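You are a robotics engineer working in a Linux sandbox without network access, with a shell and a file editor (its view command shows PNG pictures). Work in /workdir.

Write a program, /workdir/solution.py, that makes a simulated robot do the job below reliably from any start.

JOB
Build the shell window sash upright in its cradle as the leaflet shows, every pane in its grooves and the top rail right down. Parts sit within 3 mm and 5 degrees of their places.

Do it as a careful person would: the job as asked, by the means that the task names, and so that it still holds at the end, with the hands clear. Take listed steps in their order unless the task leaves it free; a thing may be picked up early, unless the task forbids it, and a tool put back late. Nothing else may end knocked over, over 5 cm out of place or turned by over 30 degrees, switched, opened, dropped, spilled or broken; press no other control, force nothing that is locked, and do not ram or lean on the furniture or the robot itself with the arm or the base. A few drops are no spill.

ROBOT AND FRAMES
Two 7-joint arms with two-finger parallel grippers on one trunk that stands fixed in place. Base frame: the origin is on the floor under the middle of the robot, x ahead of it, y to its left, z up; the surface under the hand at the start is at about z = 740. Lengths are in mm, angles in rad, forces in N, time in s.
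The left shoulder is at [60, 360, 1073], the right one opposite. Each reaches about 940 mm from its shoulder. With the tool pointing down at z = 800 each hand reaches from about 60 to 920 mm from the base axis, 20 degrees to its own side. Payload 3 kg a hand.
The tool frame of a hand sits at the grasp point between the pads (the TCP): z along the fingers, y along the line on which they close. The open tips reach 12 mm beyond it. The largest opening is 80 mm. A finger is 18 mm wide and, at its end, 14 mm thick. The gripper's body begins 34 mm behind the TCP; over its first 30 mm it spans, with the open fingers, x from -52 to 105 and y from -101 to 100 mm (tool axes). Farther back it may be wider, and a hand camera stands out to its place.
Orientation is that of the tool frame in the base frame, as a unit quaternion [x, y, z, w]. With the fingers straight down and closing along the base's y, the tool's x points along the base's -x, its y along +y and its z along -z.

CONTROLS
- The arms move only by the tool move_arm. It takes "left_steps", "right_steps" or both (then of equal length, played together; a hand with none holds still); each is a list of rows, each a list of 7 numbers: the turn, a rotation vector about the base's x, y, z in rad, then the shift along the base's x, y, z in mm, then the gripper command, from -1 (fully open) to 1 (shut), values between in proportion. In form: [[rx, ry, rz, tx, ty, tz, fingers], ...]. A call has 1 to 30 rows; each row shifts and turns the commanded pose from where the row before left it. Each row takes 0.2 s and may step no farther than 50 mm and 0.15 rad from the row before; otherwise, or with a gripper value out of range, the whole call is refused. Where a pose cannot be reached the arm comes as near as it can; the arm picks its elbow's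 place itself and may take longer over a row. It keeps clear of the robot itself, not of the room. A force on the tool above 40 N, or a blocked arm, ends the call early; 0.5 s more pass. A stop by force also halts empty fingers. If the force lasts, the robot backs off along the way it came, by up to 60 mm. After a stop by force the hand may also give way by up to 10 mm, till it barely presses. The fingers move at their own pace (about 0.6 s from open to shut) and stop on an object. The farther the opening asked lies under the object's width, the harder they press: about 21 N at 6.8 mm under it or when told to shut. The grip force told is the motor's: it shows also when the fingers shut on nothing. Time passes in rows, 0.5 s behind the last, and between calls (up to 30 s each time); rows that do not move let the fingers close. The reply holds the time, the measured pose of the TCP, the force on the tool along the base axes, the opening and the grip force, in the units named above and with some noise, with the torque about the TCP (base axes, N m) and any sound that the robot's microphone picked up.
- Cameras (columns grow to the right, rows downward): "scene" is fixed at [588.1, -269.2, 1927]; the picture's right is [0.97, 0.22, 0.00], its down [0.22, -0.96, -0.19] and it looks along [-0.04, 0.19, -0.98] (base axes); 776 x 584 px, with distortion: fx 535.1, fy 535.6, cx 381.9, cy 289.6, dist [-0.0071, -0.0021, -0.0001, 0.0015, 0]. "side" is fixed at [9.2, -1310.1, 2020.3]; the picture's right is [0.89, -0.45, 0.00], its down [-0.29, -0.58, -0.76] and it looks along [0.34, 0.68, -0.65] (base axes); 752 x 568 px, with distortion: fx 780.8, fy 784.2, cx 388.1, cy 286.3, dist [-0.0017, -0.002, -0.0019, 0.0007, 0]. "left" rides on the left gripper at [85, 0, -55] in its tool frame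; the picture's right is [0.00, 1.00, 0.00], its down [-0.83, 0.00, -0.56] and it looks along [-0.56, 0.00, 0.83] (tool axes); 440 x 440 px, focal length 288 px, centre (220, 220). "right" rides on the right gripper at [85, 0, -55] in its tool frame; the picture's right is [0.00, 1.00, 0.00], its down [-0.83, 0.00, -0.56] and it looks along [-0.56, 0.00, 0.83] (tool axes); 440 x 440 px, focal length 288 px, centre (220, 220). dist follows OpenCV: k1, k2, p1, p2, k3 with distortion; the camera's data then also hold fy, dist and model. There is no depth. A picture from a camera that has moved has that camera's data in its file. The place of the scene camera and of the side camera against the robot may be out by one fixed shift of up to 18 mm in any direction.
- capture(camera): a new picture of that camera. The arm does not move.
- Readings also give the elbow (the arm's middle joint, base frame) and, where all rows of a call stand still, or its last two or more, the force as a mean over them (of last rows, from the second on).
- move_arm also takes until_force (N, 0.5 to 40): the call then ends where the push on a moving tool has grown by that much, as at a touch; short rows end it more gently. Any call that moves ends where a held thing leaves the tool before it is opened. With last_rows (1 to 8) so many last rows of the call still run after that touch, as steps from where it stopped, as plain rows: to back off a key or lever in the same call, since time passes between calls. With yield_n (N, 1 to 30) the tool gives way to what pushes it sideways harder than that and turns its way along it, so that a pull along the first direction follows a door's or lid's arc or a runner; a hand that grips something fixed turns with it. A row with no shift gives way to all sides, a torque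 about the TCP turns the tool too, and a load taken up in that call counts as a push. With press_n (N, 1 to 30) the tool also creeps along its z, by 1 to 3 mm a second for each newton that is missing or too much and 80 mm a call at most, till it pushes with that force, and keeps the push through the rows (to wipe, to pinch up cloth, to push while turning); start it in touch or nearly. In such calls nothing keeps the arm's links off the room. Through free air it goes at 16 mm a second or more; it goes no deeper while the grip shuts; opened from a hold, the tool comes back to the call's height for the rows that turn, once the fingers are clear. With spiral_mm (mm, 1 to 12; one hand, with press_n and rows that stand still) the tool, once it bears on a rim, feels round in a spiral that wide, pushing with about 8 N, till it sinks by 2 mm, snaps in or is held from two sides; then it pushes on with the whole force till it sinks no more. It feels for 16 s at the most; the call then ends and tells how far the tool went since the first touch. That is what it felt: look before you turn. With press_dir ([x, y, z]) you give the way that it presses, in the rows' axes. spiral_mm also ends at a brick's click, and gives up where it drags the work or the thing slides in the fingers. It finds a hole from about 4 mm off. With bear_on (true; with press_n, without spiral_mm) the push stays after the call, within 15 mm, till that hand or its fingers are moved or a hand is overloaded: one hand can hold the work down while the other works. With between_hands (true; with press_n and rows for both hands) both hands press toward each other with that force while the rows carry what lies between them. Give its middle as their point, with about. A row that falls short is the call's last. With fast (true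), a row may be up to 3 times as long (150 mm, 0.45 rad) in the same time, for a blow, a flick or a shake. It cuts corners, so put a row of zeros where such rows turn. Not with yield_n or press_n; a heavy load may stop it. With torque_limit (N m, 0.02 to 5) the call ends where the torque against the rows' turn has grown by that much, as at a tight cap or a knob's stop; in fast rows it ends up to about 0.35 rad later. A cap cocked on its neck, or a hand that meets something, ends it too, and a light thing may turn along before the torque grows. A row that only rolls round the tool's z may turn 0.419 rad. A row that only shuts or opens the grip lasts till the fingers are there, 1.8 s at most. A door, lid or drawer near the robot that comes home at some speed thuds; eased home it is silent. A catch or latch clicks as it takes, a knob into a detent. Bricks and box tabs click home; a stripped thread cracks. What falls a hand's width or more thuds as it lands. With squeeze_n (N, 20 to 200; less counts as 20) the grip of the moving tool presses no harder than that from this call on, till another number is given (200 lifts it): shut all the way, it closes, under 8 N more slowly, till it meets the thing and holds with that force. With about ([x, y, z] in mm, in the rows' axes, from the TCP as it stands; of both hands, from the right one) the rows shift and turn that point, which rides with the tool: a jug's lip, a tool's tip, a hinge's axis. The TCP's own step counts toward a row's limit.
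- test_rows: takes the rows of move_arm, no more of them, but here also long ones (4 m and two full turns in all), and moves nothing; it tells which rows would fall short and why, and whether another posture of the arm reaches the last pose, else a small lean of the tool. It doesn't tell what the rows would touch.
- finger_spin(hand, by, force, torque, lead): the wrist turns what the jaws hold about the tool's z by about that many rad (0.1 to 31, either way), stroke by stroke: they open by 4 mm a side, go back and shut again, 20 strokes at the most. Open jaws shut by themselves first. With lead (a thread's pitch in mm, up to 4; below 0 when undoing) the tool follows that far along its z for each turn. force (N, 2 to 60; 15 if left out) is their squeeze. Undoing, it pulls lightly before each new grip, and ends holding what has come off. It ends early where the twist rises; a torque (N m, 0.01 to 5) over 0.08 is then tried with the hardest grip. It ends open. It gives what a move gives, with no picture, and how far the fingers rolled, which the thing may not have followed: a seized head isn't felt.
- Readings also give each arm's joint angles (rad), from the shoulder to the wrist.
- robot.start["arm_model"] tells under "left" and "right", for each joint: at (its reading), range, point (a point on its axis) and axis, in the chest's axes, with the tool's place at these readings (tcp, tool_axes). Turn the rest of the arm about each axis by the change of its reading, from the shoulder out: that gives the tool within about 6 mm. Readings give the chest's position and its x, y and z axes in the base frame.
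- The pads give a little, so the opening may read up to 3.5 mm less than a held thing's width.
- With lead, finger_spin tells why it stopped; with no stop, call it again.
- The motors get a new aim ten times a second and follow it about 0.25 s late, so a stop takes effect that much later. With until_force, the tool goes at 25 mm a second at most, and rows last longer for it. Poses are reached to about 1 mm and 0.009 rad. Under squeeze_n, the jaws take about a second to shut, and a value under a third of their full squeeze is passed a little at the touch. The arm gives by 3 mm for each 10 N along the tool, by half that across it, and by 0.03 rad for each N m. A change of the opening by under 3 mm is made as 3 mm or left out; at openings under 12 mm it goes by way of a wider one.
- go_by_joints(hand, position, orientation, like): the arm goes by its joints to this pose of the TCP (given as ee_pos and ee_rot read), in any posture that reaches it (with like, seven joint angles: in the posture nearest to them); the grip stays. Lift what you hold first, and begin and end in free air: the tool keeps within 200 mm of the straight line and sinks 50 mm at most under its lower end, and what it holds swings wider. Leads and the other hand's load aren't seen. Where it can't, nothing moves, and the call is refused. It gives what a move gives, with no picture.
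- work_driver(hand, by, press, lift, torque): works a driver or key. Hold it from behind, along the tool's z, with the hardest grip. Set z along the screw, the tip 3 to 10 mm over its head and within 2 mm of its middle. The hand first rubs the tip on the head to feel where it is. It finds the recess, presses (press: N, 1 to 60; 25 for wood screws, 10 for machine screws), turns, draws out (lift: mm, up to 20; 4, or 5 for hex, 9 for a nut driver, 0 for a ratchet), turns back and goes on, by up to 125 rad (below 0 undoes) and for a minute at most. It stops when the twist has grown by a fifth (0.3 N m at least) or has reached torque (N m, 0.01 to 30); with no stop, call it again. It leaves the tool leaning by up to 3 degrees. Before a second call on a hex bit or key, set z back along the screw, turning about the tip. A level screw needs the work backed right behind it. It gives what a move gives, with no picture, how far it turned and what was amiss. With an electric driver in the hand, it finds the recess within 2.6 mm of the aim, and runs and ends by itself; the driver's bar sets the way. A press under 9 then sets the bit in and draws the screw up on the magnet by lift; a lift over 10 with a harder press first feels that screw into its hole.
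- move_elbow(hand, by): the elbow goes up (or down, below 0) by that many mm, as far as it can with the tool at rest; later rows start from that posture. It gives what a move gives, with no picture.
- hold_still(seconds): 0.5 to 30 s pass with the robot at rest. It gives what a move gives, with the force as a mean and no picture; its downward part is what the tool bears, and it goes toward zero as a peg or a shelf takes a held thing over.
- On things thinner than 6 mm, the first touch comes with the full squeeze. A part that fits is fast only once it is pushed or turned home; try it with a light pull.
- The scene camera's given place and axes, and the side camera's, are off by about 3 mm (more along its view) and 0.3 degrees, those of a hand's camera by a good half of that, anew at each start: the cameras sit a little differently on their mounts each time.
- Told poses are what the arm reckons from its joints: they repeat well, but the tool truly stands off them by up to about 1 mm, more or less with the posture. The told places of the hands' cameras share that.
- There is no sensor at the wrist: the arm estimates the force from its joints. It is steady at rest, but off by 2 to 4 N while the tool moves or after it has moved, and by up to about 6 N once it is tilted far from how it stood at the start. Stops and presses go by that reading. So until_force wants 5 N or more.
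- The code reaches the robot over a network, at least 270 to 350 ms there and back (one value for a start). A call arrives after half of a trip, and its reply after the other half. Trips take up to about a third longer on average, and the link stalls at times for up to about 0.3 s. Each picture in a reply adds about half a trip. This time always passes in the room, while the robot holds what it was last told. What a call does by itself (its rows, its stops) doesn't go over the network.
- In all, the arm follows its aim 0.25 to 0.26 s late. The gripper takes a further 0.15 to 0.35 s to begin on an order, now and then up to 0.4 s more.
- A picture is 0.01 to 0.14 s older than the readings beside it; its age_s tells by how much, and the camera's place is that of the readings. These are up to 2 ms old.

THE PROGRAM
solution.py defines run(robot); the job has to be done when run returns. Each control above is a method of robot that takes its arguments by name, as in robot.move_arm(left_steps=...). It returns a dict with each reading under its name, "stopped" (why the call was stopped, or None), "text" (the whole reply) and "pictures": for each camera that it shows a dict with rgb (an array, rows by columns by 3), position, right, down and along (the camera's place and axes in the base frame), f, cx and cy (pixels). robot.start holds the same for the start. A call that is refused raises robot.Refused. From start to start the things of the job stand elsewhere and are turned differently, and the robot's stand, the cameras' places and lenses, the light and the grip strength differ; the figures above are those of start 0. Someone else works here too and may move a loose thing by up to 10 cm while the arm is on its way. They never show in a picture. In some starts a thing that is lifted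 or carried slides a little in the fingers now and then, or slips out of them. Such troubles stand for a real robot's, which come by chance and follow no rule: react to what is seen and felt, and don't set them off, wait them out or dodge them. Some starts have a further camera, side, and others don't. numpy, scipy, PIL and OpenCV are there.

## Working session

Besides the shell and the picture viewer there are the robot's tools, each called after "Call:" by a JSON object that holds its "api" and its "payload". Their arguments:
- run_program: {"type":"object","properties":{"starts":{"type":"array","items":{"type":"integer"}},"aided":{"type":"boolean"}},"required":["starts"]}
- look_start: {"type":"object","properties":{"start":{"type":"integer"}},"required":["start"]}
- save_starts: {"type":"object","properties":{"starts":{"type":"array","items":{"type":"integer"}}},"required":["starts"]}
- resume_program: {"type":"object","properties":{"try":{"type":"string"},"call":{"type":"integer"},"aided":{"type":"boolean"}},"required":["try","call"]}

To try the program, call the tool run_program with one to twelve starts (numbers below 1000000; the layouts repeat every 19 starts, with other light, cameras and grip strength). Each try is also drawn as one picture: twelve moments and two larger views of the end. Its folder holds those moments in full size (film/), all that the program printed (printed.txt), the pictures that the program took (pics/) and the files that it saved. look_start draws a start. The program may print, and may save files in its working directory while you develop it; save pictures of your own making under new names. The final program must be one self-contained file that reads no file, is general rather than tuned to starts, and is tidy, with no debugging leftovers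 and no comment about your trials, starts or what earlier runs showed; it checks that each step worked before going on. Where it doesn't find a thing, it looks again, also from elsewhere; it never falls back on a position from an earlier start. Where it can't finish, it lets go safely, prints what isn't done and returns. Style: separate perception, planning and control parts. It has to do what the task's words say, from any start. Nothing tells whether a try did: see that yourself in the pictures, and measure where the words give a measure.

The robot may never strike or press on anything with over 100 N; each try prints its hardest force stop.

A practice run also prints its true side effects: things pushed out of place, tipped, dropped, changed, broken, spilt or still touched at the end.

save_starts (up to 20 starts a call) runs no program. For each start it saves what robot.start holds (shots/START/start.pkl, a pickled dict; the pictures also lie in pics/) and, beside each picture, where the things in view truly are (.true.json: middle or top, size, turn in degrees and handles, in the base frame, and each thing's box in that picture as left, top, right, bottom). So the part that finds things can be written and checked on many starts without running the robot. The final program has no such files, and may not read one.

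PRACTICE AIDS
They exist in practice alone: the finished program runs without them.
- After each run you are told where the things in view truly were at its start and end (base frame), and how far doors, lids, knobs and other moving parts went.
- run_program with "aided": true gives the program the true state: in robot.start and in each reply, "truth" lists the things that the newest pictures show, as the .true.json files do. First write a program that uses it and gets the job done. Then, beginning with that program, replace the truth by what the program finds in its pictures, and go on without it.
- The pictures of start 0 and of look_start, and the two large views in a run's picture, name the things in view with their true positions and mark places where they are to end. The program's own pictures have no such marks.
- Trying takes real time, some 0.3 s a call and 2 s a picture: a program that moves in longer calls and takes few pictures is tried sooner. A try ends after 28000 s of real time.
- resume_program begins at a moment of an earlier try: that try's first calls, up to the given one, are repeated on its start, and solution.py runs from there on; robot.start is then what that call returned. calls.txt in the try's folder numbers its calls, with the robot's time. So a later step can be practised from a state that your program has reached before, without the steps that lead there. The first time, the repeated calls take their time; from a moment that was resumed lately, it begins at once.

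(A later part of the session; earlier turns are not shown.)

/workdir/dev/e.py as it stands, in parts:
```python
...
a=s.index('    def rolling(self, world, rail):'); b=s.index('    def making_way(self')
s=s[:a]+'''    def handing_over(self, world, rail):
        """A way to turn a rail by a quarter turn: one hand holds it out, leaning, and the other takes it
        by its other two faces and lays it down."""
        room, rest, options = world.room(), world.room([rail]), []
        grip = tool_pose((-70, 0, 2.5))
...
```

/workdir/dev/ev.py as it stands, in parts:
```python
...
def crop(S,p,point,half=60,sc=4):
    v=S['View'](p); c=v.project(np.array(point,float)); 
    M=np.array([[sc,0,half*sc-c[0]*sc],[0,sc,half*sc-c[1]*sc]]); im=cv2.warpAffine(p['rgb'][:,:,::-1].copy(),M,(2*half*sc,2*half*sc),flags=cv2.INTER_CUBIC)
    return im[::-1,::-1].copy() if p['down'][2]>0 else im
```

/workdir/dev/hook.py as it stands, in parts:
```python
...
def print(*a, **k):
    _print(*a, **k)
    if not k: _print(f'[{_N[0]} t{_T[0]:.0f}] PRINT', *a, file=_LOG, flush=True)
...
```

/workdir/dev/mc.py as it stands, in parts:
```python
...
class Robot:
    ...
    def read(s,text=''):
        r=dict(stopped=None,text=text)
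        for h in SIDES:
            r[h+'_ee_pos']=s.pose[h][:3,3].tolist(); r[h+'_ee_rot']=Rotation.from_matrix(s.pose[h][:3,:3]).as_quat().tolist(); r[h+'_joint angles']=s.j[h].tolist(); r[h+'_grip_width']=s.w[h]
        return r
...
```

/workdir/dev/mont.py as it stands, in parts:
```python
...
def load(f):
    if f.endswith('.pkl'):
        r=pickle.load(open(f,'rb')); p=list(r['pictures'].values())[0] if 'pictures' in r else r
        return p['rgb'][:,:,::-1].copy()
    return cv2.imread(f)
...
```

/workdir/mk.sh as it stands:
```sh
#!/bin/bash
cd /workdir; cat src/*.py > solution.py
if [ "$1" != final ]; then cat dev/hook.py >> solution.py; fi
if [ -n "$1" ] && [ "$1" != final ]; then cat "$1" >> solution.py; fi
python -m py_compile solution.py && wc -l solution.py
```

```bash
cd /workdir; ./mk.sh final; cp solution.py solution_final1.py; grep -n '_log\|pickle\|open(\|truth\|ROLL_STROKE\|rolling' solution.py; awk 'length>120' solution.py | wc -l; python -m pyflakes solution.py 2>&1 | head; sed -n 1,45p solution.py; grep -n '#' solution.py | grep -v '# ====' | cut -c1-170
```

```text
2448 solution.py
0
python3.13: No module named pyflakes
"""Builds the shell window sash in its cradle.

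The order is the leaflet's: bottom rail, stiles, mullions, lower panes, short
bars, upper panes, top rail.  Lengths are in mm, angles in rad, and a pose is
a 4 x 4 matrix.  The parts of the file:

  geometry    poses, and the shapes of the parts and of the hand
  perception  finds things in pictures and fits their shapes to edges
  planning    arm kinematics, clearance, grips and paths
  control     moves the arms and works through the job, checking each step
"""
import collections
import functools
import itertools

import cv2
import numpy as np
from scipy.spatial import ConvexHull, cKDTree
from scipy.spatial.transform import Rotation


# =============================================================================
# Geometry
# =============================================================================

TABLE = 740.0
SIGNS = (-1, 1)
deg = np.radians
norm = np.linalg.norm


def shift(x=0.0, y=0.0, z=0.0):
    pose = np.eye(4)
    pose[:3, 3] = x, y, z
    return pose


def turn(x=0.0, y=0.0, z=0.0):
    """The pose that turns by this rotation vector."""
    pose = np.eye(4)
    pose[:3, :3] = cv2.Rodrigues(np.array([x, y, z], float))[0]
    return pose


def twist(six):
23:# Geometry
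203:# A wooden part's frame: x along it, y across its grooves, z out of a grooved face.
286:PANE_IN_GLARE = pane_shape(PANE_HALF + 1.3)  # a bright thing looks larger than it is
375:# Perception: pictures and the fitting of shapes to their edges
612:# Perception: finding things on the table
879:# Perception: a closer look at things whose place is about known
894:    # A pane's outline is faint against the leaflet, so it takes more to believe that it has slid.
975:# Planning: the arms and the room they have
1000:    BASE = Shape([column(120, (-330, 70))])  # about the shoulder, with the room that the robot leaves round it
1203:# Planning: the job, and ways to take a part and to put it somewhere
1208:MEETING = (530.0, 0.0, 1100.0)  # where one hand passes a rail to the other
1209:LEVEL_REACH = 400.0  # the x at which the left hand best lies level at the table's end
1229:            # A bar has no lead-in: one end dips past its shoulder and nudges that upright, then the other follows.
1324:        # Where it lies flat, the lower finger is to lift it a little as it closes.
1592:            ends = [Thing(part.kind, poses[index]) for index in (-1, -4)]  # it may lag behind the fingers
1662:            # Where there is no room to take it by its ends and turn it, it first goes into the open as it lies.
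1729:# Control: the hands
1936:# Control: looking
2149:# Control: the job
2167:    # ---- loose parts ----
2258:    # ---- building ----
2274:            # A bar that meets anything may have caught by one end and turned in the fingers.
2334:    # ---- the order of things ----
2353:                # A pane that has missed a groove spreads the uprights too wide for the top rail.
```

```bash
cd /workdir; python - <<'EOF'
import ast,re,builtins
s=open('solution.py').read(); t=ast.parse(s)
defs=[n.name for n in ast.walk(t) if isinstance(n,(ast.FunctionDef,ast.ClassDef))]+[x.id for n in t.body if isinstance(n,ast.Assign) for y in n.targets for x in ast.walk(y) if isinstance(x,ast.Name)]
print('unused',[d for d in defs if len(re.findall(r'\b'+d+r'\b',s))<2])
stores={n.id for n in ast.walk(t) if isinstance(n,ast.Name) and isinstance(n.ctx,ast.Store)}|{a.arg for a in ast.walk(t) if isinstance(a,ast.arg)}|set(defs)|set(dir(builtins))|{'np','cv2','collections','functools','itertools','ConvexHull','cKDTree','Rotation'}|{h.name for h in ast.walk(t) if isinstance(h,ast.ExceptHandler)}
print('undefined',{n.id for n in ast.walk(t) if isinstance(n,ast.Name)}-stores)
EOF
```

```text
unused ['on_level', '__getitem__', '__iter__', 'SLOTS']
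undefined set()
```

Call:
{"api": "run_program", "payload": {"starts": [147,148,149,150,151,152,153,154,155,156,157,158]}}

```text
start 147: the program ran to its end; ended at 1194 s after 424 calls; force stops 0; side effects: none; picture: runs/053_start147/film.png
truly, at the start (base frame, mm): sash rail middle [557.0, -63.0, 754.0], turned -95.0 degrees; sash rail middle [738.0, -83.0, 754.0], turned -91.0 degrees; sash stile middle [725.0, -436.0, 753.0], turned 87.0 degrees; sash mullion middle [867.0, -369.0, 748.0], turned 80.0 degrees; sash mullion middle [360.0, -237.0, 748.0], turned -90.0 degrees; sash mullion middle [800.0, -343.0, 748.0], turned -85.0 degrees; sash stile middle [534.0, -499.0, 753.0], turned 119.0 degrees; shell pane middle [556.0, 395.0, 779.0], turned -116.0 degrees; shell pane middle [517.0, 316.0, 779.0], turned -116.0 degrees; shell pane middle [607.0, 370.0, 779.0], turned -116.0 degrees; shell pane middle [567.0, 291.0, 779.0], turned -116.0 degrees; shell pane middle [657.0, 345.0, 779.0], turned -116.0 degrees; shell pane middle [618.0, 266.0, 779.0], turned -116.0 degrees; shell pane middle [707.0, 320.0, 779.0], turned -116.0 degrees; shell pane middle [668.0, 242.0, 779.0], turned -116.0 degrees; short bar middle [866.0, 264.0, 747.0], turned -140.0 degrees
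truly, at the end (base frame, mm): sash rail middle [633.0, -49.0, 930.0], turned -90.0 degrees; sash rail middle [633.0, -50.0, 769.0], turned -90.0 degrees; sash stile middle [633.0, -206.0, 849.0], turned -89.0 degrees; sash mullion middle [633.0, -126.0, 850.0], turned 172.0 degrees; sash mullion middle [633.0, 26.0, 849.0], turned 72.0 degrees; sash mullion middle [633.0, -50.0, 850.0], turned 156.0 degrees; sash stile middle [633.0, 108.0, 849.0], turned -51.0 degrees; shell pane middle [633.0, -11.0, 812.0], turned 90.0 degrees; shell pane middle [633.0, 65.0, 812.0], turned 90.0 degrees; shell pane middle [634.0, -164.0, 812.0], turned -90.0 degrees; shell pane middle [634.0, -88.0, 812.0], turned 90.0 degrees; shell pane middle [634.0, -11.0, 885.0], turned 90.0 degrees; shell pane middle [633.0, 64.0, 885.0], turned 90.0 degrees; shell pane middle [633.0, -164.0, 885.0], turned -90.0 degrees; shell pane middle [633.0, -87.0, 885.0], turned 90.0 degrees; short bar middle [633.0, -163.0, 849.0], turned -90.0 degrees
The sash is built.

start 148: the program ran to its end; ended at 1011 s after 375 calls; force stops 0; side effects: none; picture: runs/053_start148/film.png
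truly, at the start (base frame, mm): sash rail middle [490.0, 89.0, 754.0], turned 110.0 degrees; sash rail middle [724.0, 41.0, 754.0], turned -89.0 degrees; sash stile middle [578.0, -394.0, 753.0], turned 71.0 degrees; sash mullion middle [394.0, -258.0, 748.0], turned 104.0 degrees; sash mullion middle [689.0, -429.0, 748.0], turned -105.0 degrees; sash mullion middle [910.0, -358.0, 748.0], turned -36.0 degrees; sash stile middle [643.0, -245.0, 753.0], turned 170.0 degrees; shell pane middle [508.0, 433.0, 779.0], turned -94.0 degrees; shell pane middle [501.0, 345.0, 779.0], turned -94.0 degrees; shell pane middle [564.0, 429.0, 779.0], turned -94.0 degrees; shell pane middle [557.0, 341.0, 779.0], turned -94.0 degrees; shell pane middle [619.0, 425.0, 779.0], turned -94.0 degrees; shell pane middle [613.0, 337.0, 779.0], turned -94.0 degrees; shell pane middle [675.0, 421.0, 779.0], turned -94.0 degrees; shell pane middle [669.0, 333.0, 779.0], turned -94.0 degrees; short bar middle [826.0, 227.0, 747.0], turned -37.0 degrees
truly, at the end (base frame, mm): sash rail middle [633.0, 0.0, 930.0], turned 90.0 degrees; sash rail middle [633.0, -1.0, 769.0], turned -90.0 degrees; sash stile middle [633.0, 157.0, 850.0], turned 89.0 degrees; sash mullion middle [633.0, 76.0, 849.0], turned 76.0 degrees; sash mullion middle [633.0, 0.0, 850.0], turned 98.0 degrees; sash mullion middle [633.0, -77.0, 850.0], turned 19.0 degrees; sash stile middle [633.0, -158.0, 850.0], turned 95.0 degrees; shell pane middle [634.0, 38.0, 812.0], turned -90.0 degrees; shell pane middle [633.0, 114.0, 812.0], turned -90.0 degrees; shell pane middle [633.0, -115.0, 812.0], turned -89.0 degrees; shell pane middle [633.0, -38.0, 812.0], turned -90.0 degrees; shell pane middle [632.0, 38.0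, 885.0], turned -90.0 degrees; shell pane middle [632.0, 114.0, 885.0], turned -90.0 degrees; shell pane middle [633.0, -114.0, 885.0], turned -90.0 degrees; shell pane middle [634.0, -38.0, 885.0], turned -90.0 degrees; short bar middle [634.0, -38.0, 849.0], turned -90.0 degrees
the fingers met something on the way to a bar
The sash is built.

start 149: the program ran to its end; ended at 993 s after 370 calls; force stops 0; side effects: none; picture: runs/053_start149/film.png
truly, at the start (base frame, mm): sash rail middle [500.0, -131.0, 754.0], turned -68.0 degrees; sash rail middle [700.0, -127.0, 754.0], turned -89.0 degrees; sash stile middle [497.0, -509.0, 753.0], turned -55.0 degrees; sash mullion middle [676.0, -485.0, 748.0], turned -87.0 degrees; sash mullion middle [723.0, -440.0, 748.0], turned -90.0 degrees; sash mullion middle [793.0, -420.0, 748.0], turned -94.0 degrees; sash stile middle [616.0, -467.0, 753.0], turned -87.0 degrees; shell pane middle [559.0, 318.0, 779.0], turned -121.0 degrees; shell pane middle [513.0, 243.0, 779.0], turned -121.0 degrees; shell pane middle [607.0, 289.0, 779.0], turned -121.0 degrees; shell pane middle [561.0, 214.0, 779.0], turned -121.0 degrees; shell pane middle [655.0, 260.0, 779.0], turned -121.0 degrees; shell pane middle [609.0, 185.0, 779.0], turned -121.0 degrees; shell pane middle [703.0, 231.0, 779.0], turned -121.0 degrees; shell pane middle [657.0, 156.0, 779.0], turned -121.0 degrees; short bar middle [833.0, 252.0, 747.0], turned -115.0 degrees
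truly, at the end (base frame, mm): sash rail middle [633.0, -101.0, 769.0], turned -90.0 degrees; sash rail middle [633.0, -101.0, 930.0], turned -90.0 degrees; sash stile middle [633.0, 56.0, 849.0], turned -129.0 degrees; sash mullion middle [633.0, -101.0, 849.0], turned -156.0 degrees; sash mullion middle [633.0, -177.0, 849.0], turned -163.0 degrees; sash mullion middle [633.0, -24.0, 849.0], turned -127.0 degrees; sash stile middle [633.0, -258.0, 849.0], turned 164.0 degrees; shell pane middle [634.0, -62.0, 812.0], turned 90.0 degrees; shell pane middle [633.0, 14.0, 812.0], turned 90.0 degrees; shell pane middle [634.0, 13.0, 885.0], turned 90.0 degrees; shell pane middle [633.0, -139.0, 812.0], turned 90.0 degrees; shell pane middle [633.0, -63.0, 885.0], turned 90.0 degrees; shell pane middle [633.0, -215.0, 812.0], turned -90.0 degrees; shell pane middle [633.0, -215.0, 885.0], turned -90.0 degrees; shell pane middle [633.0, -139.0, 885.0], turned -90.0 degrees; short bar middle [634.0, -62.0, 849.0], turned 90.0 degrees
The sash is built.

start 150: the program ran to its end; ended at 992 s after 375 calls; force stops 0; side effects: none; picture: runs/053_start150/film.png
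truly, at the start (base frame, mm): sash rail middle [564.0, 3.0, 754.0], turned -88.0 degrees; sash rail middle [738.0, -71.0, 754.0], turned -87.0 degrees; sash stile middle [534.0, -362.0, 753.0], turned -90.0 degrees; sash mullion middle [688.0, -361.0, 748.0], turned -83.0 degrees; sash mullion middle [926.0, -334.0, 748.0], turned 47.0 degrees; sash mullion middle [605.0, -379.0, 748.0], turned -98.0 degrees; sash stile middle [393.0, -260.0, 753.0], turned 49.0 degrees; shell pane middle [545.0, 347.0, 779.0], turned -92.0 degrees; shell pane middle [542.0, 259.0, 779.0], turned -92.0 degrees; shell pane middle [601.0, 345.0, 779.0], turned -92.0 degrees; shell pane middle [598.0, 257.0, 779.0], turned -92.0 degrees; shell pane middle [657.0, 343.0, 779.0], turned -92.0 degrees; shell pane middle [654.0, 255.0, 779.0], turned -92.0 degrees; shell pane middle [713.0, 341.0, 779.0], turned -92.0 degrees; shell pane middle [710.0, 253.0, 779.0], turned -92.0 degrees; short bar middle [471.0, 170.0, 747.0], turned -130.0 degrees
truly, at the end (base frame, mm): sash rail middle [633.0, 0.0, 930.0], turned -90.0 degrees; sash rail middle [633.0, 0.0, 769.0], turned -90.0 degrees; sash stile middle [633.0, -157.0, 849.0], turned 67.0 degrees; sash mullion middle [633.0, -76.0, 849.0], turned 171.0 degrees; sash mullion middle [633.0, 76.0, 849.0], turned 175.0 degrees; sash mullion middle [633.0, 0.0, 849.0], turned -2.0 degrees; sash stile middle [633.0, 157.0, 849.0], turned 134.0 degrees; shell pane middle [633.0, 38.0, 812.0], turned -90.0 degrees; shell pane middle [633.0, 114.0, 812.0], turned -90.0 degrees; shell pane middle [632.0, -115.0, 812.0], turned -90.0 degrees; shell pane middle [633.0, -38.0, 812.0], turned -90.0 degrees; shell pane middle [633.0,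 37.0, 885.0], turned -90.0 degrees; shell pane middle [632.0, 113.0, 885.0], turned -90.0 degrees; shell pane middle [633.0, -114.0, 885.0], turned -90.0 degrees; shell pane middle [633.0, -38.0, 885.0], turned -90.0 degrees; short bar middle [633.0, 38.0, 849.0], turned -90.0 degrees
the fingers closed amiss at a bar
The sash is built.

start 151: the program ran to its end; ended at 1279 s after 482 calls; force stops 0; side effects: none; picture: runs/053_start151/film.png
truly, at the start (base frame, mm): sash rail middle [491.0, 29.0, 754.0], turned -94.0 degrees; sash rail middle [666.0, -35.0, 754.0], turned -84.0 degrees; sash stile middle [404.0, -454.0, 753.0], turned 31.0 degrees; sash mullion middle [625.0, -351.0, 748.0], turned -92.0 degrees; sash mullion middle [695.0, -329.0, 748.0], turned -76.0 degrees; sash mullion middle [814.0, -379.0, 748.0], turned -80.0 degrees; sash stile middle [527.0, -309.0, 753.0], turned -95.0 degrees; shell pane middle [427.0, 419.0, 779.0], turned -102.0 degrees; shell pane middle [409.0, 333.0, 779.0], turned -102.0 degrees; shell pane middle [482.0, 407.0, 779.0], turned -102.0 degrees; shell pane middle [463.0, 321.0, 779.0], turned -102.0 degrees; shell pane middle [537.0, 395.0, 779.0], turned -102.0 degrees; shell pane middle [518.0, 309.0, 779.0], turned -102.0 degrees; shell pane middle [591.0, 384.0, 779.0], turned -102.0 degrees; shell pane middle [573.0, 298.0, 779.0], turned -102.0 degrees; short bar middle [687.0, 183.0, 747.0], turned 16.0 degrees
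truly, at the end (base frame, mm): sash rail middle [583.0, -1.0, 769.0], turned -90.0 degrees; sash rail middle [582.0, 0.0, 930.0], turned -90.0 degrees; sash stile middle [583.0, 156.0, 850.0], turned -86.0 degrees; sash mullion middle [583.0, 75.0, 849.0], turned -175.0 degrees; sash mullion middle [583.0, -1.0, 850.0], turned -174.0 degrees; sash mullion middle [583.0, -77.0, 849.0], turned 156.0 degrees; sash stile middle [582.0, -158.0, 850.0], turned -97.0 degrees; shell pane middle [583.0, -38.0, 885.0], turned -90.0 degrees; shell pane middle [583.0, 114.0, 812.0], turned -90.0 degrees; shell pane middle [583.0, -39.0, 812.0], turned -90.0 degrees; shell pane middle [583.0, 38.0, 812.0], turned -90.0 degrees; shell pane middle [583.0, -115.0, 812.0], turned 90.0 degrees; shell pane middle [582.0, -114.0, 885.0], turned 0.0 degrees; shell pane middle [583.0, 38.0, 885.0], turned 90.0 degrees; shell pane middle [582.0, 114.0, 885.0], turned 90.0 degrees; short bar middle [583.0, -39.0, 849.0], turned 90.0 degrees
the stile slipped out of the right hand
the stile slipped out of the right hand
the fingers closed amiss at a mullion
the pane slipped out of the left hand
The sash is built.

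start 152: the program ran to its end; ended at 905 s after 336 calls; force stops 0; side effects: none; picture: runs/053_start152/film.png
truly, at the start (base frame, mm): sash rail middle [455.0, 10.0, 754.0], turned -87.0 degrees; sash rail middle [663.0, -50.0, 754.0], turned -88.0 degrees; sash stile middle [385.0, -195.0, 753.0], turned 96.0 degrees; sash mullion middle [586.0, -380.0, 748.0], turned -65.0 degrees; sash mullion middle [879.0, -366.0, 748.0], turned 107.0 degrees; sash mullion middle [759.0, -353.0, 748.0], turned -96.0 degrees; sash stile middle [484.0, -345.0, 753.0], turned -79.0 degrees; shell pane middle [415.0, 368.0, 779.0], turned -73.0 degrees; shell pane middle [441.0, 284.0, 779.0], turned -73.0 degrees; shell pane middle [469.0, 384.0, 779.0], turned -73.0 degrees; shell pane middle [494.0, 300.0, 779.0], turned -73.0 degrees; shell pane middle [522.0, 400.0, 779.0], turned -73.0 degrees; shell pane middle [548.0, 316.0, 779.0], turned -73.0 degrees; shell pane middle [576.0, 417.0, 779.0], turned -73.0 degrees; shell pane middle [601.0, 332.0, 779.0], turned -73.0 degrees; short bar middle [774.0, 39.0, 747.0], turned 158.0 degrees
truly, at the end (base frame, mm): sash rail middle [583.0, 0.0, 769.0], turned -90.0 degrees; sash rail middle [583.0, 0.0, 930.0], turned -90.0 degrees; sash stile middle [583.0, 157.0, 850.0], turned -89.0 degrees; sash mullion middle [583.0, 75.0, 849.0], turned 5.0 degrees; sash mullion middle [583.0, -77.0, 850.0], turned -22.0 degrees; sash mullion middle [583.0, -1.0, 849.0], turned 115.0 degrees; sash stile middle [583.0, -158.0, 849.0], turned -113.0 degrees; shell pane middle [583.0, -114.0, 885.0], turned -90.0 degrees; shell pane middle [583.0, 114.0, 812.0], turned -90.0 degrees; shell pane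 middle [582.0, 38.0, 812.0], turned -90.0 degrees; shell pane middle [583.0, -38.0, 812.0], turned -90.0 degrees; shell pane middle [583.0, -115.0, 812.0], turned -90.0 degrees; shell pane middle [583.0, 114.0, 885.0], turned -90.0 degrees; shell pane middle [584.0, 38.0, 885.0], turned -90.0 degrees; shell pane middle [584.0, -38.0, 885.0], turned -90.0 degrees; short bar middle [583.0, 38.0, 849.0], turned 90.0 degrees
The sash is built.

start 153: the program ran to its end; ended at 1194 s after 435 calls; force stops 0; side effects: none; picture: runs/053_start153/film.png
truly, at the start (base frame, mm): sash rail middle [516.0, -6.0, 754.0], turned -87.0 degrees; sash rail middle [744.0, -5.0, 754.0], turned -101.0 degrees; sash stile middle [415.0, -254.0, 753.0], turned 73.0 degrees; sash mullion middle [838.0, -102.0, 748.0], turned 94.0 degrees; sash mullion middle [724.0, -292.0, 748.0], turned -89.0 degrees; sash mullion middle [783.0, -360.0, 748.0], turned -78.0 degrees; sash stile middle [651.0, -313.0, 753.0], turned -91.0 degrees; shell pane middle [490.0, 442.0, 779.0], turned -77.0 degrees; shell pane middle [509.0, 356.0, 779.0], turned -77.0 degrees; shell pane middle [544.0, 454.0, 779.0], turned -77.0 degrees; shell pane middle [564.0, 368.0, 779.0], turned -77.0 degrees; shell pane middle [599.0, 467.0, 779.0], turned -77.0 degrees; shell pane middle [619.0, 381.0, 779.0], turned -77.0 degrees; shell pane middle [654.0, 479.0, 779.0], turned -77.0 degrees; shell pane middle [673.0, 393.0, 779.0], turned -77.0 degrees; short bar middle [844.0, 329.0, 747.0], turned 7.0 degrees
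truly, at the end (base frame, mm): sash rail middle [633.0, 50.0, 769.0], turned -90.0 degrees; sash rail middle [633.0, 49.0, 930.0], turned -90.0 degrees; sash stile middle [633.0, 207.0, 849.0], turned -58.0 degrees; sash mullion middle [633.0, 126.0, 849.0], turned 25.0 degrees; sash mullion middle [633.0, 50.0, 849.0], turned 62.0 degrees; sash mullion middle [633.0, -27.0, 849.0], turned 86.0 degrees; sash stile middle [633.0, -107.0, 849.0], turned -18.0 degrees; shell pane middle [633.0, 164.0, 812.0], turned -90.0 degrees; shell pane middle [633.0, -64.0, 885.0], turned 0.0 degrees; shell pane middle [633.0, 88.0, 812.0], turned -90.0 degrees; shell pane middle [633.0, 12.0, 812.0], turned -90.0 degrees; shell pane middle [633.0, -65.0, 812.0], turned -90.0 degrees; shell pane middle [634.0, 163.0, 885.0], turned -90.0 degrees; shell pane middle [634.0, 88.0, 885.0], turned -90.0 degrees; shell pane middle [634.0, 11.0, 885.0], turned -90.0 degrees; short bar middle [633.0, 88.0, 849.0], turned -90.0 degrees
the pane slipped out of the left hand
The sash is built.

start 154: the program ran to its end; ended at 975 s after 353 calls; force stops 0; side effects: none; picture: runs/053_start154/film.png
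truly, at the start (base frame, mm): sash rail middle [489.0, 33.0, 754.0], turned -102.0 degrees; sash rail middle [657.0, -97.0, 754.0], turned -91.0 degrees; sash stile middle [826.0, -423.0, 753.0], turned 80.0 degrees; sash mullion middle [526.0, -318.0, 748.0], turned -20.0 degrees; sash mullion middle [583.0, -447.0, 748.0], turned -139.0 degrees; sash mullion middle [749.0, -194.0, 748.0], turned -63.0 degrees; sash stile middle [495.0, -216.0, 753.0], turned 176.0 degrees; shell pane middle [574.0, 356.0, 779.0], turned -69.0 degrees; shell pane middle [606.0, 274.0, 779.0], turned -69.0 degrees; shell pane middle [626.0, 376.0, 779.0], turned -69.0 degrees; shell pane middle [658.0, 294.0, 779.0], turned -69.0 degrees; shell pane middle [678.0, 397.0, 779.0], turned -69.0 degrees; shell pane middle [710.0, 314.0, 779.0], turned -69.0 degrees; shell pane middle [731.0, 417.0, 779.0], turned -69.0 degrees; shell pane middle [762.0, 335.0, 779.0], turned -69.0 degrees; short bar middle [376.0, 239.0, 747.0], turned 170.0 degrees
truly, at the end (base frame, mm): sash rail middle [583.0, 0.0, 769.0], turned -90.0 degrees; sash rail middle [583.0, 0.0, 930.0], turned -90.0 degrees; sash stile middle [583.0, 157.0, 850.0], turned 103.0 degrees; sash mullion middle [583.0, 0.0, 850.0], turned -172.0 degrees; sash mullion middle [583.0, 76.0, 850.0], turned 73.0 degrees; sash mullion middle [583.0, -76.0, 850.0], turned 123.0 degrees; sash stile middle [583.0, -157.0, 850.0], turned 84.0 degrees; shell pane middle [583.0, 115.0, 812.0], turned -90.0 degrees; shell pane middle [583.0, 39.0, 812.0], turned -90.0 degrees; shell pane middle [583.0, -38.0, 812.0], turned -90.0 degrees; shell pane middle [583.0, -114.0, 812.0], turned -90.0 degrees; shell pane middle [583.0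, 115.0, 885.0], turned -90.0 degrees; shell pane middle [582.0, 38.0, 885.0], turned -90.0 degrees; shell pane middle [583.0, -38.0, 885.0], turned -90.0 degrees; shell pane middle [582.0, -114.0, 885.0], turned -90.0 degrees; short bar middle [582.0, 114.0, 849.0], turned 90.0 degrees
The sash is built.

start 155: the program ran to its end; ended at 942 s after 346 calls; force stops 0; side effects: none; picture: runs/053_start155/film.png
truly, at the start (base frame, mm): sash rail middle [498.0, 57.0, 754.0], turned -94.0 degrees; sash rail middle [656.0, 88.0, 754.0], turned -85.0 degrees; sash stile middle [369.0, -212.0, 753.0], turned 20.0 degrees; sash mullion middle [597.0, -268.0, 748.0], turned 80.0 degrees; sash mullion middle [720.0, -216.0, 748.0], turned -93.0 degrees; sash mullion middle [844.0, -282.0, 748.0], turned 77.0 degrees; sash stile middle [437.0, -415.0, 753.0], turned -131.0 degrees; shell pane middle [496.0, 422.0, 779.0], turned -85.0 degrees; shell pane middle [505.0, 334.0, 779.0], turned -85.0 degrees; shell pane middle [552.0, 427.0, 779.0], turned -85.0 degrees; shell pane middle [560.0, 340.0, 779.0], turned -85.0 degrees; shell pane middle [608.0, 433.0, 779.0], turned -85.0 degrees; shell pane middle [616.0, 345.0, 779.0], turned -85.0 degrees; shell pane middle [664.0, 438.0, 779.0], turned -85.0 degrees; shell pane middle [672.0, 350.0, 779.0], turned -85.0 degrees; short bar middle [735.0, 14.0, 747.0], turned 67.0 degrees
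truly, at the end (base frame, mm): sash rail middle [583.0, 50.0, 769.0], turned -90.0 degrees; sash rail middle [583.0, 51.0, 930.0], turned -90.0 degrees; sash stile middle [583.0, 208.0, 850.0], turned -84.0 degrees; sash mullion middle [583.0, 127.0, 849.0], turned -175.0 degrees; sash mullion middle [583.0, -26.0, 849.0], turned 106.0 degrees; sash mullion middle [583.0, 50.0, 850.0], turned -74.0 degrees; sash stile middle [583.0, -107.0, 849.0], turned 152.0 degrees; shell pane middle [583.0, 165.0, 812.0], turned -90.0 degrees; shell pane middle [583.0, 89.0, 812.0], turned -90.0 degrees; shell pane middle [583.0, 13.0, 812.0], turned -90.0 degrees; shell pane middle [583.0, -63.0, 812.0], turned -90.0 degrees; shell pane middle [584.0, 165.0, 885.0], turned -90.0 degrees; shell pane middle [584.0, 89.0, 885.0], turned -90.0 degrees; shell pane middle [582.0, 13.0, 885.0], turned -90.0 degrees; shell pane middle [583.0, -63.0, 885.0], turned -90.0 degrees; short bar middle [583.0, 13.0, 849.0], turned 90.0 degrees
The sash is built.

start 156: the program ran to its end; ended at 976 s after 357 calls; force stops 0; side effects: none; picture: runs/053_start156/film.png
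truly, at the start (base frame, mm): sash rail middle [545.0, -10.0, 754.0], turned -91.0 degrees; sash rail middle [720.0, 2.0, 754.0], turned -96.0 degrees; sash stile middle [588.0, -369.0, 753.0], turned -90.0 degrees; sash mullion middle [658.0, -308.0, 748.0], turned -92.0 degrees; sash mullion middle [724.0, -360.0, 748.0], turned -81.0 degrees; sash mullion middle [801.0, -348.0, 748.0], turned 77.0 degrees; sash stile middle [370.0, -307.0, 753.0], turned 149.0 degrees; shell pane middle [535.0, 346.0, 779.0], turned -86.0 degrees; shell pane middle [541.0, 258.0, 779.0], turned -86.0 degrees; shell pane middle [591.0, 350.0, 779.0], turned -86.0 degrees; shell pane middle [597.0, 262.0, 779.0], turned -86.0 degrees; shell pane middle [647.0, 354.0, 779.0], turned -86.0 degrees; shell pane middle [653.0, 266.0, 779.0], turned -86.0 degrees; shell pane middle [703.0, 358.0, 779.0], turned -86.0 degrees; shell pane middle [709.0, 270.0, 779.0], turned -86.0 degrees; short bar middle [779.0, 90.0, 747.0], turned 88.0 degrees
truly, at the end (base frame, mm): sash rail middle [633.0, 0.0, 769.0], turned -90.0 degrees; sash rail middle [634.0, 0.0, 930.0], turned -90.0 degrees; sash stile middle [633.0, 157.0, 849.0], turned -77.0 degrees; sash mullion middle [633.0, 76.0, 849.0], turned 0.0 degrees; sash mullion middle [633.0, 0.0, 849.0], turned 3.0 degrees; sash mullion middle [633.0, -76.0, 849.0], turned -179.0 degrees; sash stile middle [633.0, -157.0, 849.0], turned -102.0 degrees; shell pane middle [634.0, 115.0, 812.0], turned -90.0 degrees; shell pane middle [634.0, 39.0, 812.0], turned -90.0 degrees; shell pane middle [633.0, -38.0, 812.0], turned -90.0 degrees; shell pane middle [633.0, -114.0, 812.0], turned -90.0 degrees; shell pane middle [633.0, 115.0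, 885.0], turned -90.0 degrees; shell pane middle [633.0, 38.0, 885.0], turned -90.0 degrees; shell pane middle [633.0, -38.0, 885.0], turned -90.0 degrees; shell pane middle [634.0, -114.0, 885.0], turned -90.0 degrees; short bar middle [633.0, 38.0, 849.0], turned 90.0 degrees
The sash is built.

start 157: the program ran to its end; ended at 1090 s after 385 calls; force stops 0; side effects: none; picture: runs/053_start157/film.png
truly, at the start (base frame, mm): sash rail middle [504.0, -123.0, 754.0], turned -89.0 degrees; sash rail middle [675.0, -113.0, 754.0], turned -89.0 degrees; sash stile middle [430.0, -406.0, 753.0], turned -133.0 degrees; sash mullion middle [673.0, -533.0, 748.0], turned 94.0 degrees; sash mullion middle [855.0, -556.0, 748.0], turned 101.0 degrees; sash mullion middle [763.0, -440.0, 748.0], turned -87.0 degrees; sash stile middle [542.0, -470.0, 753.0], turned -87.0 degrees; shell pane middle [491.0, 291.0, 779.0], turned -122.0 degrees; shell pane middle [445.0, 216.0, 779.0], turned -122.0 degrees; shell pane middle [539.0, 262.0, 779.0], turned -122.0 degrees; shell pane middle [492.0, 187.0, 779.0], turned -122.0 degrees; shell pane middle [586.0, 232.0, 779.0], turned -122.0 degrees; shell pane middle [540.0, 157.0, 779.0], turned -122.0 degrees; shell pane middle [634.0, 202.0, 779.0], turned -122.0 degrees; shell pane middle [587.0, 128.0, 779.0], turned -122.0 degrees; short bar middle [755.0, 184.0, 747.0], turned 159.0 degrees
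truly, at the end (base frame, mm): sash rail middle [583.0, -150.0, 930.0], turned -90.0 degrees; sash rail middle [583.0, -150.0, 769.0], turned -90.0 degrees; sash stile middle [583.0, 7.0, 850.0], turned 91.0 degrees; sash mullion middle [583.0, -150.0, 849.0], turned 180.0 degrees; sash mullion middle [583.0, -227.0, 850.0], turned -61.0 degrees; sash mullion middle [583.0, -74.0, 849.0], turned -176.0 degrees; sash stile middle [583.0, -308.0, 849.0], turned -149.0 degrees; shell pane middle [583.0, -112.0, 812.0], turned 90.0 degrees; shell pane middle [583.0, -36.0, 812.0], turned -90.0 degrees; shell pane middle [584.0, -37.0, 885.0], turned 90.0 degrees; shell pane middle [583.0, -189.0, 812.0], turned 90.0 degrees; shell pane middle [583.0, -112.0, 885.0], turned 90.0 degrees; shell pane middle [583.0, -265.0, 812.0], turned -90.0 degrees; shell pane middle [584.0, -264.0, 885.0], turned -90.0 degrees; shell pane middle [583.0, -188.0, 885.0], turned 90.0 degrees; short bar middle [584.0, -113.0, 849.0], turned -90.0 degrees
The sash is built.

start 158: the program ran to its end; ended at 1564 s after 581 calls; force stops 6, the hardest at 40 N; side effects: none; picture: runs/053_start158/film.png
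truly, at the start (base frame, mm): sash rail middle [441.0, -88.0, 754.0], turned -87.0 degrees; sash rail middle [683.0, -153.0, 754.0], turned -87.0 degrees; sash stile middle [401.0, -393.0, 753.0], turned -111.0 degrees; sash mullion middle [778.0, -366.0, 748.0], turned -82.0 degrees; sash mullion middle [679.0, -448.0, 748.0], turned -98.0 degrees; sash mullion middle [733.0, -440.0, 748.0], turned -90.0 degrees; sash stile middle [534.0, -477.0, 753.0], turned -58.0 degrees; shell pane middle [459.0, 340.0, 779.0], turned -112.0 degrees; shell pane middle [425.0, 259.0, 779.0], turned -112.0 degrees; shell pane middle [510.0, 319.0, 779.0], turned -112.0 degrees; shell pane middle [477.0, 238.0, 779.0], turned -112.0 degrees; shell pane middle [562.0, 298.0, 779.0], turned -112.0 degrees; shell pane middle [528.0, 216.0, 779.0], turned -112.0 degrees; shell pane middle [614.0, 276.0, 779.0], turned -112.0 degrees; shell pane middle [580.0, 195.0, 779.0], turned -112.0 degrees; short bar middle [790.0, 31.0, 747.0], turned 89.0 degrees
truly, at the end (base frame, mm): sash rail middle [583.0, -101.0, 769.0], turned -90.0 degrees; sash rail middle [582.0, -101.0, 930.0], turned -90.0 degrees; sash stile middle [583.0, -258.0, 849.0], turned 80.0 degrees; sash mullion middle [583.0, -177.0, 849.0], turned 70.0 degrees; sash mullion middle [583.0, -25.0, 849.0], turned -174.0 degrees; sash mullion middle [583.0, -101.0, 849.0], turned 177.0 degrees; sash stile middle [583.0, 56.0, 849.0], turned -33.0 degrees; shell pane middle [583.0, -62.0, 812.0], turned -90.0 degrees; shell pane middle [583.0, 13.0, 812.0], turned -90.0 degrees; shell pane middle [583.0, -215.0, 812.0], turned -90.0 degrees; shell pane middle [583.0, -139.0, 812.0], turned -90.0 degrees; shell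 pane middle [583.0, -63.0, 885.0], turned 90.0 degrees; shell pane middle [583.0, 13.0, 885.0], turned -90.0 degrees; shell pane middle [582.0, -215.0, 885.0], turned -90.0 degrees; shell pane middle [582.0, -139.0, 885.0], turned 90.0 degrees; short bar middle [582.0, -215.0, 849.0], turned 90.0 degrees
the pane slipped out of the left hand
the left arm was stopped: stopped in row 3 (left hand): the force on the tool passed its limit at 40 N (the readings are from after the stop); the commanded pose is now the measured one
the left arm was stopped: stopped in row 3 (left hand): the force on the tool passed its limit at 40 N (the readings are from after the stop); the commanded pose is now the measured one
the fingers met something on the way to a bar
the fingers met something on the way to a bar
the fingers met something on the way to a bar
the fingers met something on the way to a bar
the fingers met something on the way to a bar
the fingers met something on the way to a bar
the fingers met something on the way to a bar
the fingers met something on the way to a bar
the fingers met something on the way to a bar
the fingers met something on the way to a bar
the fingers met something on the way to a bar
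the fingers met something on the way to a bar
the fingers met something on the way to a bar
the fingers met something on the way to a bar
the fingers met something on the way to a bar
the fingers met something on the way to a bar
The sash is built.
```

```bash
cd /workdir; grep -n 'on_level\|^SLOTS' solution.py; ls runs/053_start158 runs/053_start158/film; grep -n -i 'passed its limit\|stop' runs/053_start158/calls.txt | cut -c1-220 | head -30; python - <<'EOF'
from PIL import Image
import glob
ims=[]
for s in range(147,159):
    im=Image.open(f'runs/053_start{s}/film.png'); ims.append(im.crop((54,600,586,1000)))
W,H=532,400
out=Image.new('RGB',(W*4,H*3))
for k,im in enumerate(ims): out.paste(im,((k%4)*W,(k//4)*H))
out.save('v/ends053.png')
EOF
```

```text
208:SLOTS = (-157.0, -76.0, 0.0, 76.0, 157.0)
415:    def on_level(self, pixels, z):
runs/053_start158:
calls.txt
film
film.png
pics
printed.txt
solution.py

runs/053_start158/film:
00_0s.png
01_67s.png
02_105s.png
03_159s.png
04_234s.png
05_335s.png
06_530s.png
07_744s.png
08_980s.png
09_1151s.png
10_1345s.png
11_1564s.png
```

View /workdir/runs/053_start158/film.png

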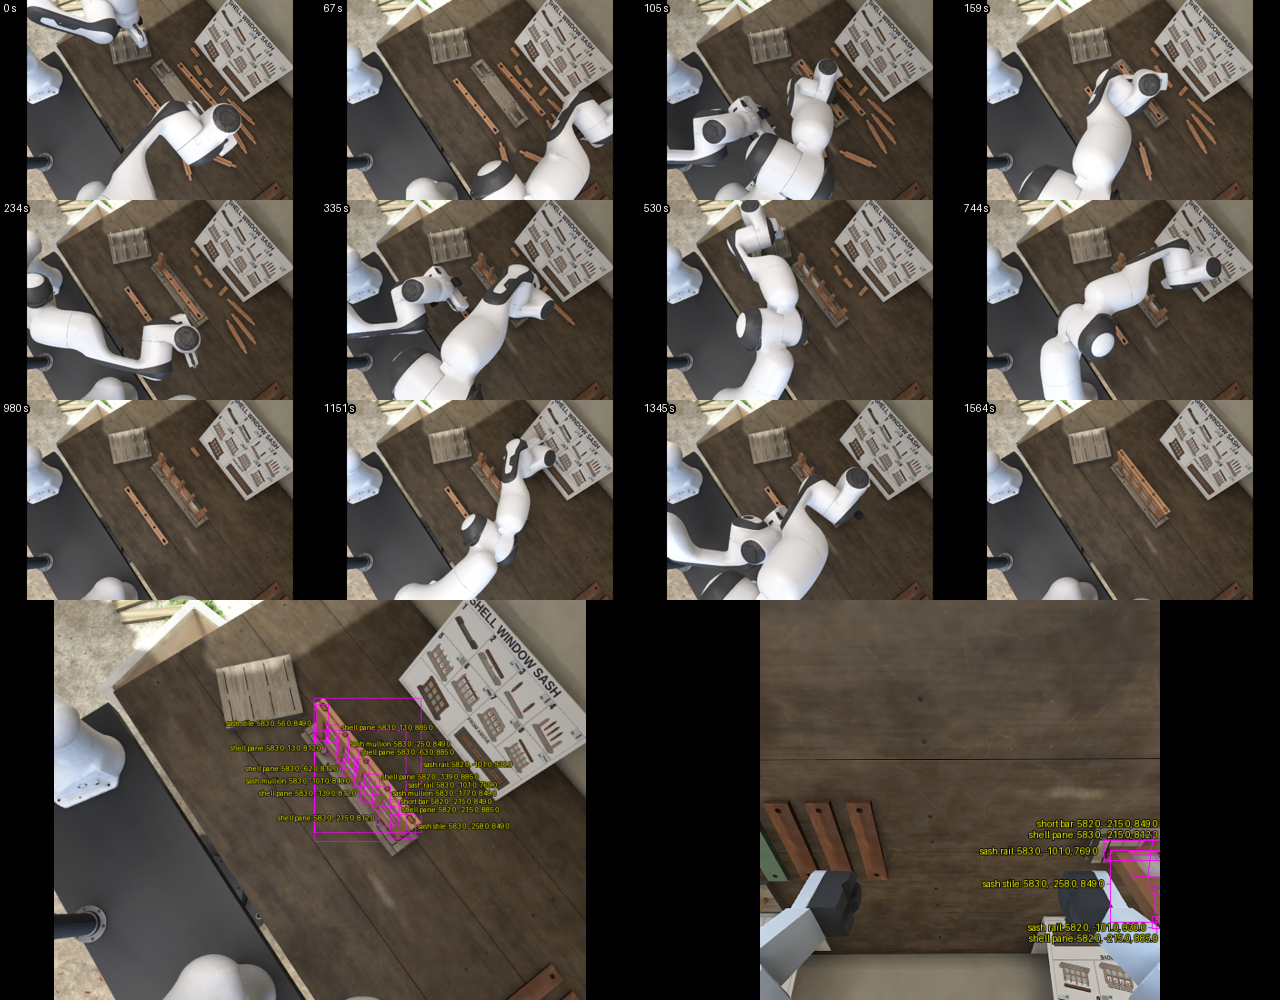

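```bash
cd /workdir; cat runs/053_start158/printed.txt | cut -c1-200 | head -8; awk '{print}' runs/053_start158/calls.txt | sed -n '255,345p' | cut -c1-200; ls runs/053_start158/pics | sed -n '100,200p' | grep png | tr '\n' ' '; ls shots | head -30; python - <<'EOF'
import json,glob
for f in glob.glob('/workdir/shots/6/**/*.true.json',recursive=True)[:1]:
    for t in json.load(open(f)) if isinstance(json.load(open(f)),list) else json.load(open(f)).get('things',[]): print(t['name'],t['centre'],t.get('yaw'),t.get('size'))
EOF
```

```text
the pane slipped out of the left hand
the left arm was stopped: stopped in row 3 (left hand): the force on the tool passed its limit at 40 N (the readings are from after the stop); the commanded pose is now the measured one
the left arm was stopped: stopped in row 3 (left hand): the force on the tool passed its limit at 40 N (the readings are from after the stop); the commanded pose is now the measured one
the fingers met something on the way to a bar
the fingers met something on the way to a bar
the fingers met something on the way to a bar
the fingers met something on the way to a bar
the fingers met something on the way to a bar
255 715.4 s move_arm
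256 715.7 s capture
257 716.7 s capture
258 723.0 s move_arm
259 724.5 s move_arm
260 725.9 s move_arm
261 726.3 s capture
262 731.6 s move_arm
263 736.9 s move_arm
264 743.9 s move_arm
265 745.4 s move_arm
266 745.7 s capture
267 747.3 s move_arm
268 750.0 s move_arm
269 751.9 s move_arm
270 757.6 s move_arm
271 760.8 s move_arm
272 762.2 s move_arm
273 763.6 s move_arm
274 767.7 s move_arm
275 772.7 s move_arm
276 773.0 s capture
277 774.6 s move_arm
278 777.2 s move_arm
279 779.4 s move_arm
280 783.1 s move_arm
281 788.7 s move_arm
282 789.1 s capture
283 790.0 s capture
284 796.6 s move_arm
285 798.0 s move_arm
286 799.4 s move_arm
287 799.8 s capture
288 806.8 s move_arm
289 812.9 s move_arm
290 813.3 s capture
291 815.0 s move_arm
292 818.7 s move_arm
293 820.4 s go_by_joints
294 824.5 s move_arm
295 824.9 s capture
296 829.9 s move_arm
297 830.2 s capture
298 832.1 s move_arm
299 836.4 s move_arm
300 836.7 s capture
301 841.7 s move_arm
302 842.0 s capture
303 843.9 s move_arm
304 845.3 s move_arm
305 846.7 s move_arm
306 848.2 s move_arm
307 849.5 s move_arm
308 850.8 s move_arm
309 852.2 s move_arm
310 856.4 s move_arm
311 856.8 s capture
312 861.9 s move_arm
313 862.3 s capture
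314 863.9 s move_arm
315 865.8 s move_arm
316 867.2 s move_arm
317 868.4 s move_arm
318 869.9 s move_arm
319 874.3 s move_arm
320 874.6 s capture
321 879.4 s move_arm
322 879.8 s capture
323 881.5 s move_arm
324 883.5 s move_arm
325 885.1 s move_arm
326 886.3 s move_arm
327 888.0 s move_arm
328 892.1 s move_arm
329 892.4 s capture
330 897.2 s move_arm
331 897.5 s capture
332 899.2 s move_arm
333 901.2 s move_arm
334 902.8 s move_arm
335 904.2 s move_arm
336 905.9 s move_arm
337 910.1 s move_arm
338 910.5 s capture
339 915.5 s move_arm
340 917.4 s go_by_joints
341 924.3 s move_arm
342 924.7 s capture
343 926.5 s move_arm
344 928.2 s move_arm
345 929.6 s move_arm
219_left.png 220_right.png 224_left.png 229_right.png 235_left.png 236_right.png 240_left.png 244_left.png 252_right.png 253_left.png 258_right.png 262_right.png 269_left.png 270_right.png 274_left.png 281_left.png 293_right.png 299_left.png 300_right.png 304_left.png 310_right.png 320_right.png 327_left.png 328_right.png 332_left.png 335_left.png 340_left.png 342_left.png 346_left.png 348_left.png 357_left.png 359_left.png 366_left.png 369_left.png 376_left.png 378_left.png 385_left.png 389_right.png 398_left.png 401_right.png 409_left.png 413_left.png 420_left.png 423_left.png 430_left.png 435_right.png 443_left.png 446_right.png 454_left.png 458_left.png 465_left.png 0
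1
10
11
12
13
14
15
16
17
18
2
3
4
5
6
7
75
8
9
sash rail [441.0, -88.0, 754.0] -87.0 [352.0, 26.0, 28.0]
sash rail [683.0, -153.0, 754.0] -87.0 [352.0, 26.0, 28.0]
sash stile [401.0, -393.0, 753.0] -111.0 [187.0, 26.0, 26.0]
sash mullion [778.0, -366.0, 748.0] -82.0 [187.0, 20.0, 16.0]
sash mullion [679.0, -448.0, 748.0] -98.0 [187.0, 20.0, 16.0]
sash mullion [733.0, -440.0, 748.0] -90.0 [187.0, 20.0, 16.0]
sash stile [534.0, -477.0, 753.0] -58.0 [187.0, 26.0, 26.0]
shell pane [458.0, 340.0, 779.0] -112.0 [66.0, 66.0, 1.0]
shell pane [425.0, 259.0, 779.0] -112.0 [66.0, 66.0, 1.0]
shell pane [510.0, 319.0, 779.0] -112.0 [66.0, 66.0, 1.0]
shell pane [477.0, 238.0, 779.0] -112.0 [66.0, 66.0, 1.0]
shell pane [562.0, 298.0, 779.0] -112.0 [66.0, 66.0, 1.0]
shell pane [528.0, 216.0, 779.0] -112.0 [66.0, 66.0, 1.0]
shell pane [614.0, 276.0, 779.0] -112.0 [66.0, 66.0, 1.0]
shell pane [580.0, 195.0, 779.0] -112.0 [66.0, 66.0, 1.0]
short bar [790.0, 31.0, 747.0] 89.0 [65.0, 20.0, 14.0]
```

View /workdir/runs/053_start158/film/07_744s.png

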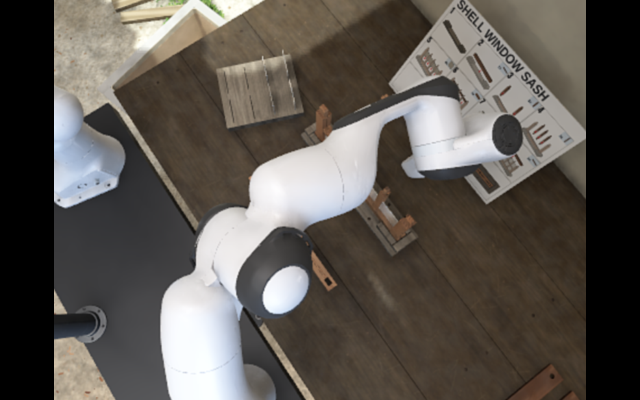

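```bash
cd /workdir/dev; cat util.py | head -30; cat ../runs/053_start158/pics/340_left.json; grep -n 'def find_fixtures' -A48 ../src/21_find.py; python - <<'EOF'
from PIL import Image
names=['332_left','335_left','340_left','346_left','348_left','359_left','369_left','378_left']
out=Image.new('RGB',(440*4,880))
for k,n in enumerate(names): out.paste(Image.open(f'/workdir/runs/053_start158/pics/{n}.png'),((k%4)*440,(k//4)*440))
out.save('/workdir/v/b158.png')
EOF
```

```text
import pickle,glob,numpy as np,cv2,sys,json
sys.path.insert(0,'/workdir/dev')
from mont import mont
def load_src(upto='99'):
    ns={}
    for f in sorted(glob.glob('/workdir/src/*.py')):
        if f.split('/')[-1][:2]<=upto: exec(compile(open(f).read(),f,'exec'),ns)
    return ns
def cap(run,n):
    r=pickle.load(open(glob.glob(f'/workdir/runs/{run}*/cap_{n:03d}*')[0],'rb')); return list(r['pictures'].values())[0]
def overlay(S,view,items,sc=2,screens=()):
    im=cv2.resize(view.rgb[:,:,::-1].astype('u1'),None,fx=sc,fy=sc,interpolation=cv2.INTER_CUBIC)
    for shape,pose in items:
        p=S['Probes'](shape,pose,view,list(screens)+[i for i in items if i[1] is not pose],4)
        if not p.count: continue
        miss,w=S['match_edges']([p])
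        for q,m,ww in zip(p.pixels,miss,w):
            c=(0,255,0) if ww>0 and abs(m)<0.9 else (0,0,255)
            cv2.circle(im,tuple(np.rint(((q+0.5)*sc-0.5)*16).astype(int)),12,c,-1,cv2.LINE_AA,4)
    return im
{"position": [566.2, 31.1, 1129.4], "right": [0.0026, 1.0, -0.0021], "down": [0.8646, -0.0012, 0.5026], "along": [0.5026, -0.0032, -0.8646], "f": 288.5, "cx": 220.0, "cy": 220.0, "age_s": 0.022}121:def find_fixtures(views):
122-    """The leaflet, the cradle and the full rack, as far as they are found."""
123-    chart = Chart(views, paleness, WORK_AREA, TABLE + 13)
124-    edge = np.linspace(-195, 195, 10)
125-    leaflet = np.array([[(9, y) for y in edge] + [(x, s * 198) for x in (8, 16, 24) for s in SIGNS],
126-                        [(-10, y) for y in edge] + [(x, s * 232) for x in (8, 16, 24) for s in SIGNS]])
127-    found = {}
128-    for kind, pairs, headings, contrast in (("leaflet", leaflet, np.arange(-20, 21, 2), 1.5),
129-                                            ("cradle", box_pairs(198, 42), np.arange(60, 121, 2), 0.4)):
130-        screens = screens_of(found.values())
131-        guesses = chart.outlines(pairs, deg(headings), contrast)[:3]
132-        fits = [fit_shape(SHAPES[kind], guess, level_sigma(guess, 5, 1.5), views, screens) for guess in guesses]
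133-        fit = max(fits, key=lambda one: one.support, default=None)
134-        if fit and fit.good(0.35):
135-            found[kind] = Thing(kind, spot_of(fit.pose))
136-            chart.blank(found[kind])
137-    fit = find_rack(views, RACK_SLOTS, list(found.values()))
138-    if fit.clarity > CLEAR_RACK:
139-        found["rack"] = Thing("rack", spot_of(fit.pose))
140-    return found
141-
142-
143-def find_table_end(view, start, screens):
144-    """The y of the table's left end: the first clear, straight edge left of a point; infinite if there is none."""
145-    guesses = [shift(*start) @ shift(y=by) for by in range(0, 500, 10)]
146-    fits = [fit_shape(TABLE_END, guess, (0, 4, 0, 0, 0, 1), [view], screens) for guess in guesses]
147-    least = max(0.4, 0.8 * max(fit.clarity for fit in fits if fit.count > 25 or not fit.clarity))
148-    return next((fit.pose[1, 3] for fit in fits if fit.count > 25 and fit.clarity > least), np.inf)
149-
150-
151-def groove_dip(shape, pose, views, screens):
152-    """How bright a part is along the middle of its z face, against the rest of that face; None if no view shows it."""
153-    along, dips = np.linspace(-1, 1, 30) * 0.85 * min(shape.high[0], 65), []
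154-    points = apply(pose, corners(along, np.linspace(-6, 6, 13), shape.high[2:]))
155-    for view in views:
156-        seen = view.sees(points, [(shape, pose)] + screens).reshape(30, 13).all(1)
157-        pixels = view.project(points).reshape(30, 13, 2)
158-        if seen.sum() > 8 and norm(pixels[15, 0] - pixels[15, -1]) > 5:
159-            profile = np.median(view.sample(view.smooth[..., 0], pixels)[seen], axis=0)
160-            dips.append(profile[3:-3].min() / min(profile[:4].max(), profile[-4:].max()))
161-    return min(dips, default=None)
162-
163-
164-def turned_to_groove(stile, view, screens):
165-    """The pose of a stile that lies on its side, from whether the flank in view has the groove."""
166-    for flank, other in itertools.permutations((stile.pose, stile.pose @ turn(x=np.pi))):
167-        dip = groove_dip(stile.shape, flank, [view], screens)
168-        if dip is not None:
169-            return flank if dip < GROOVE_DIP else other
```

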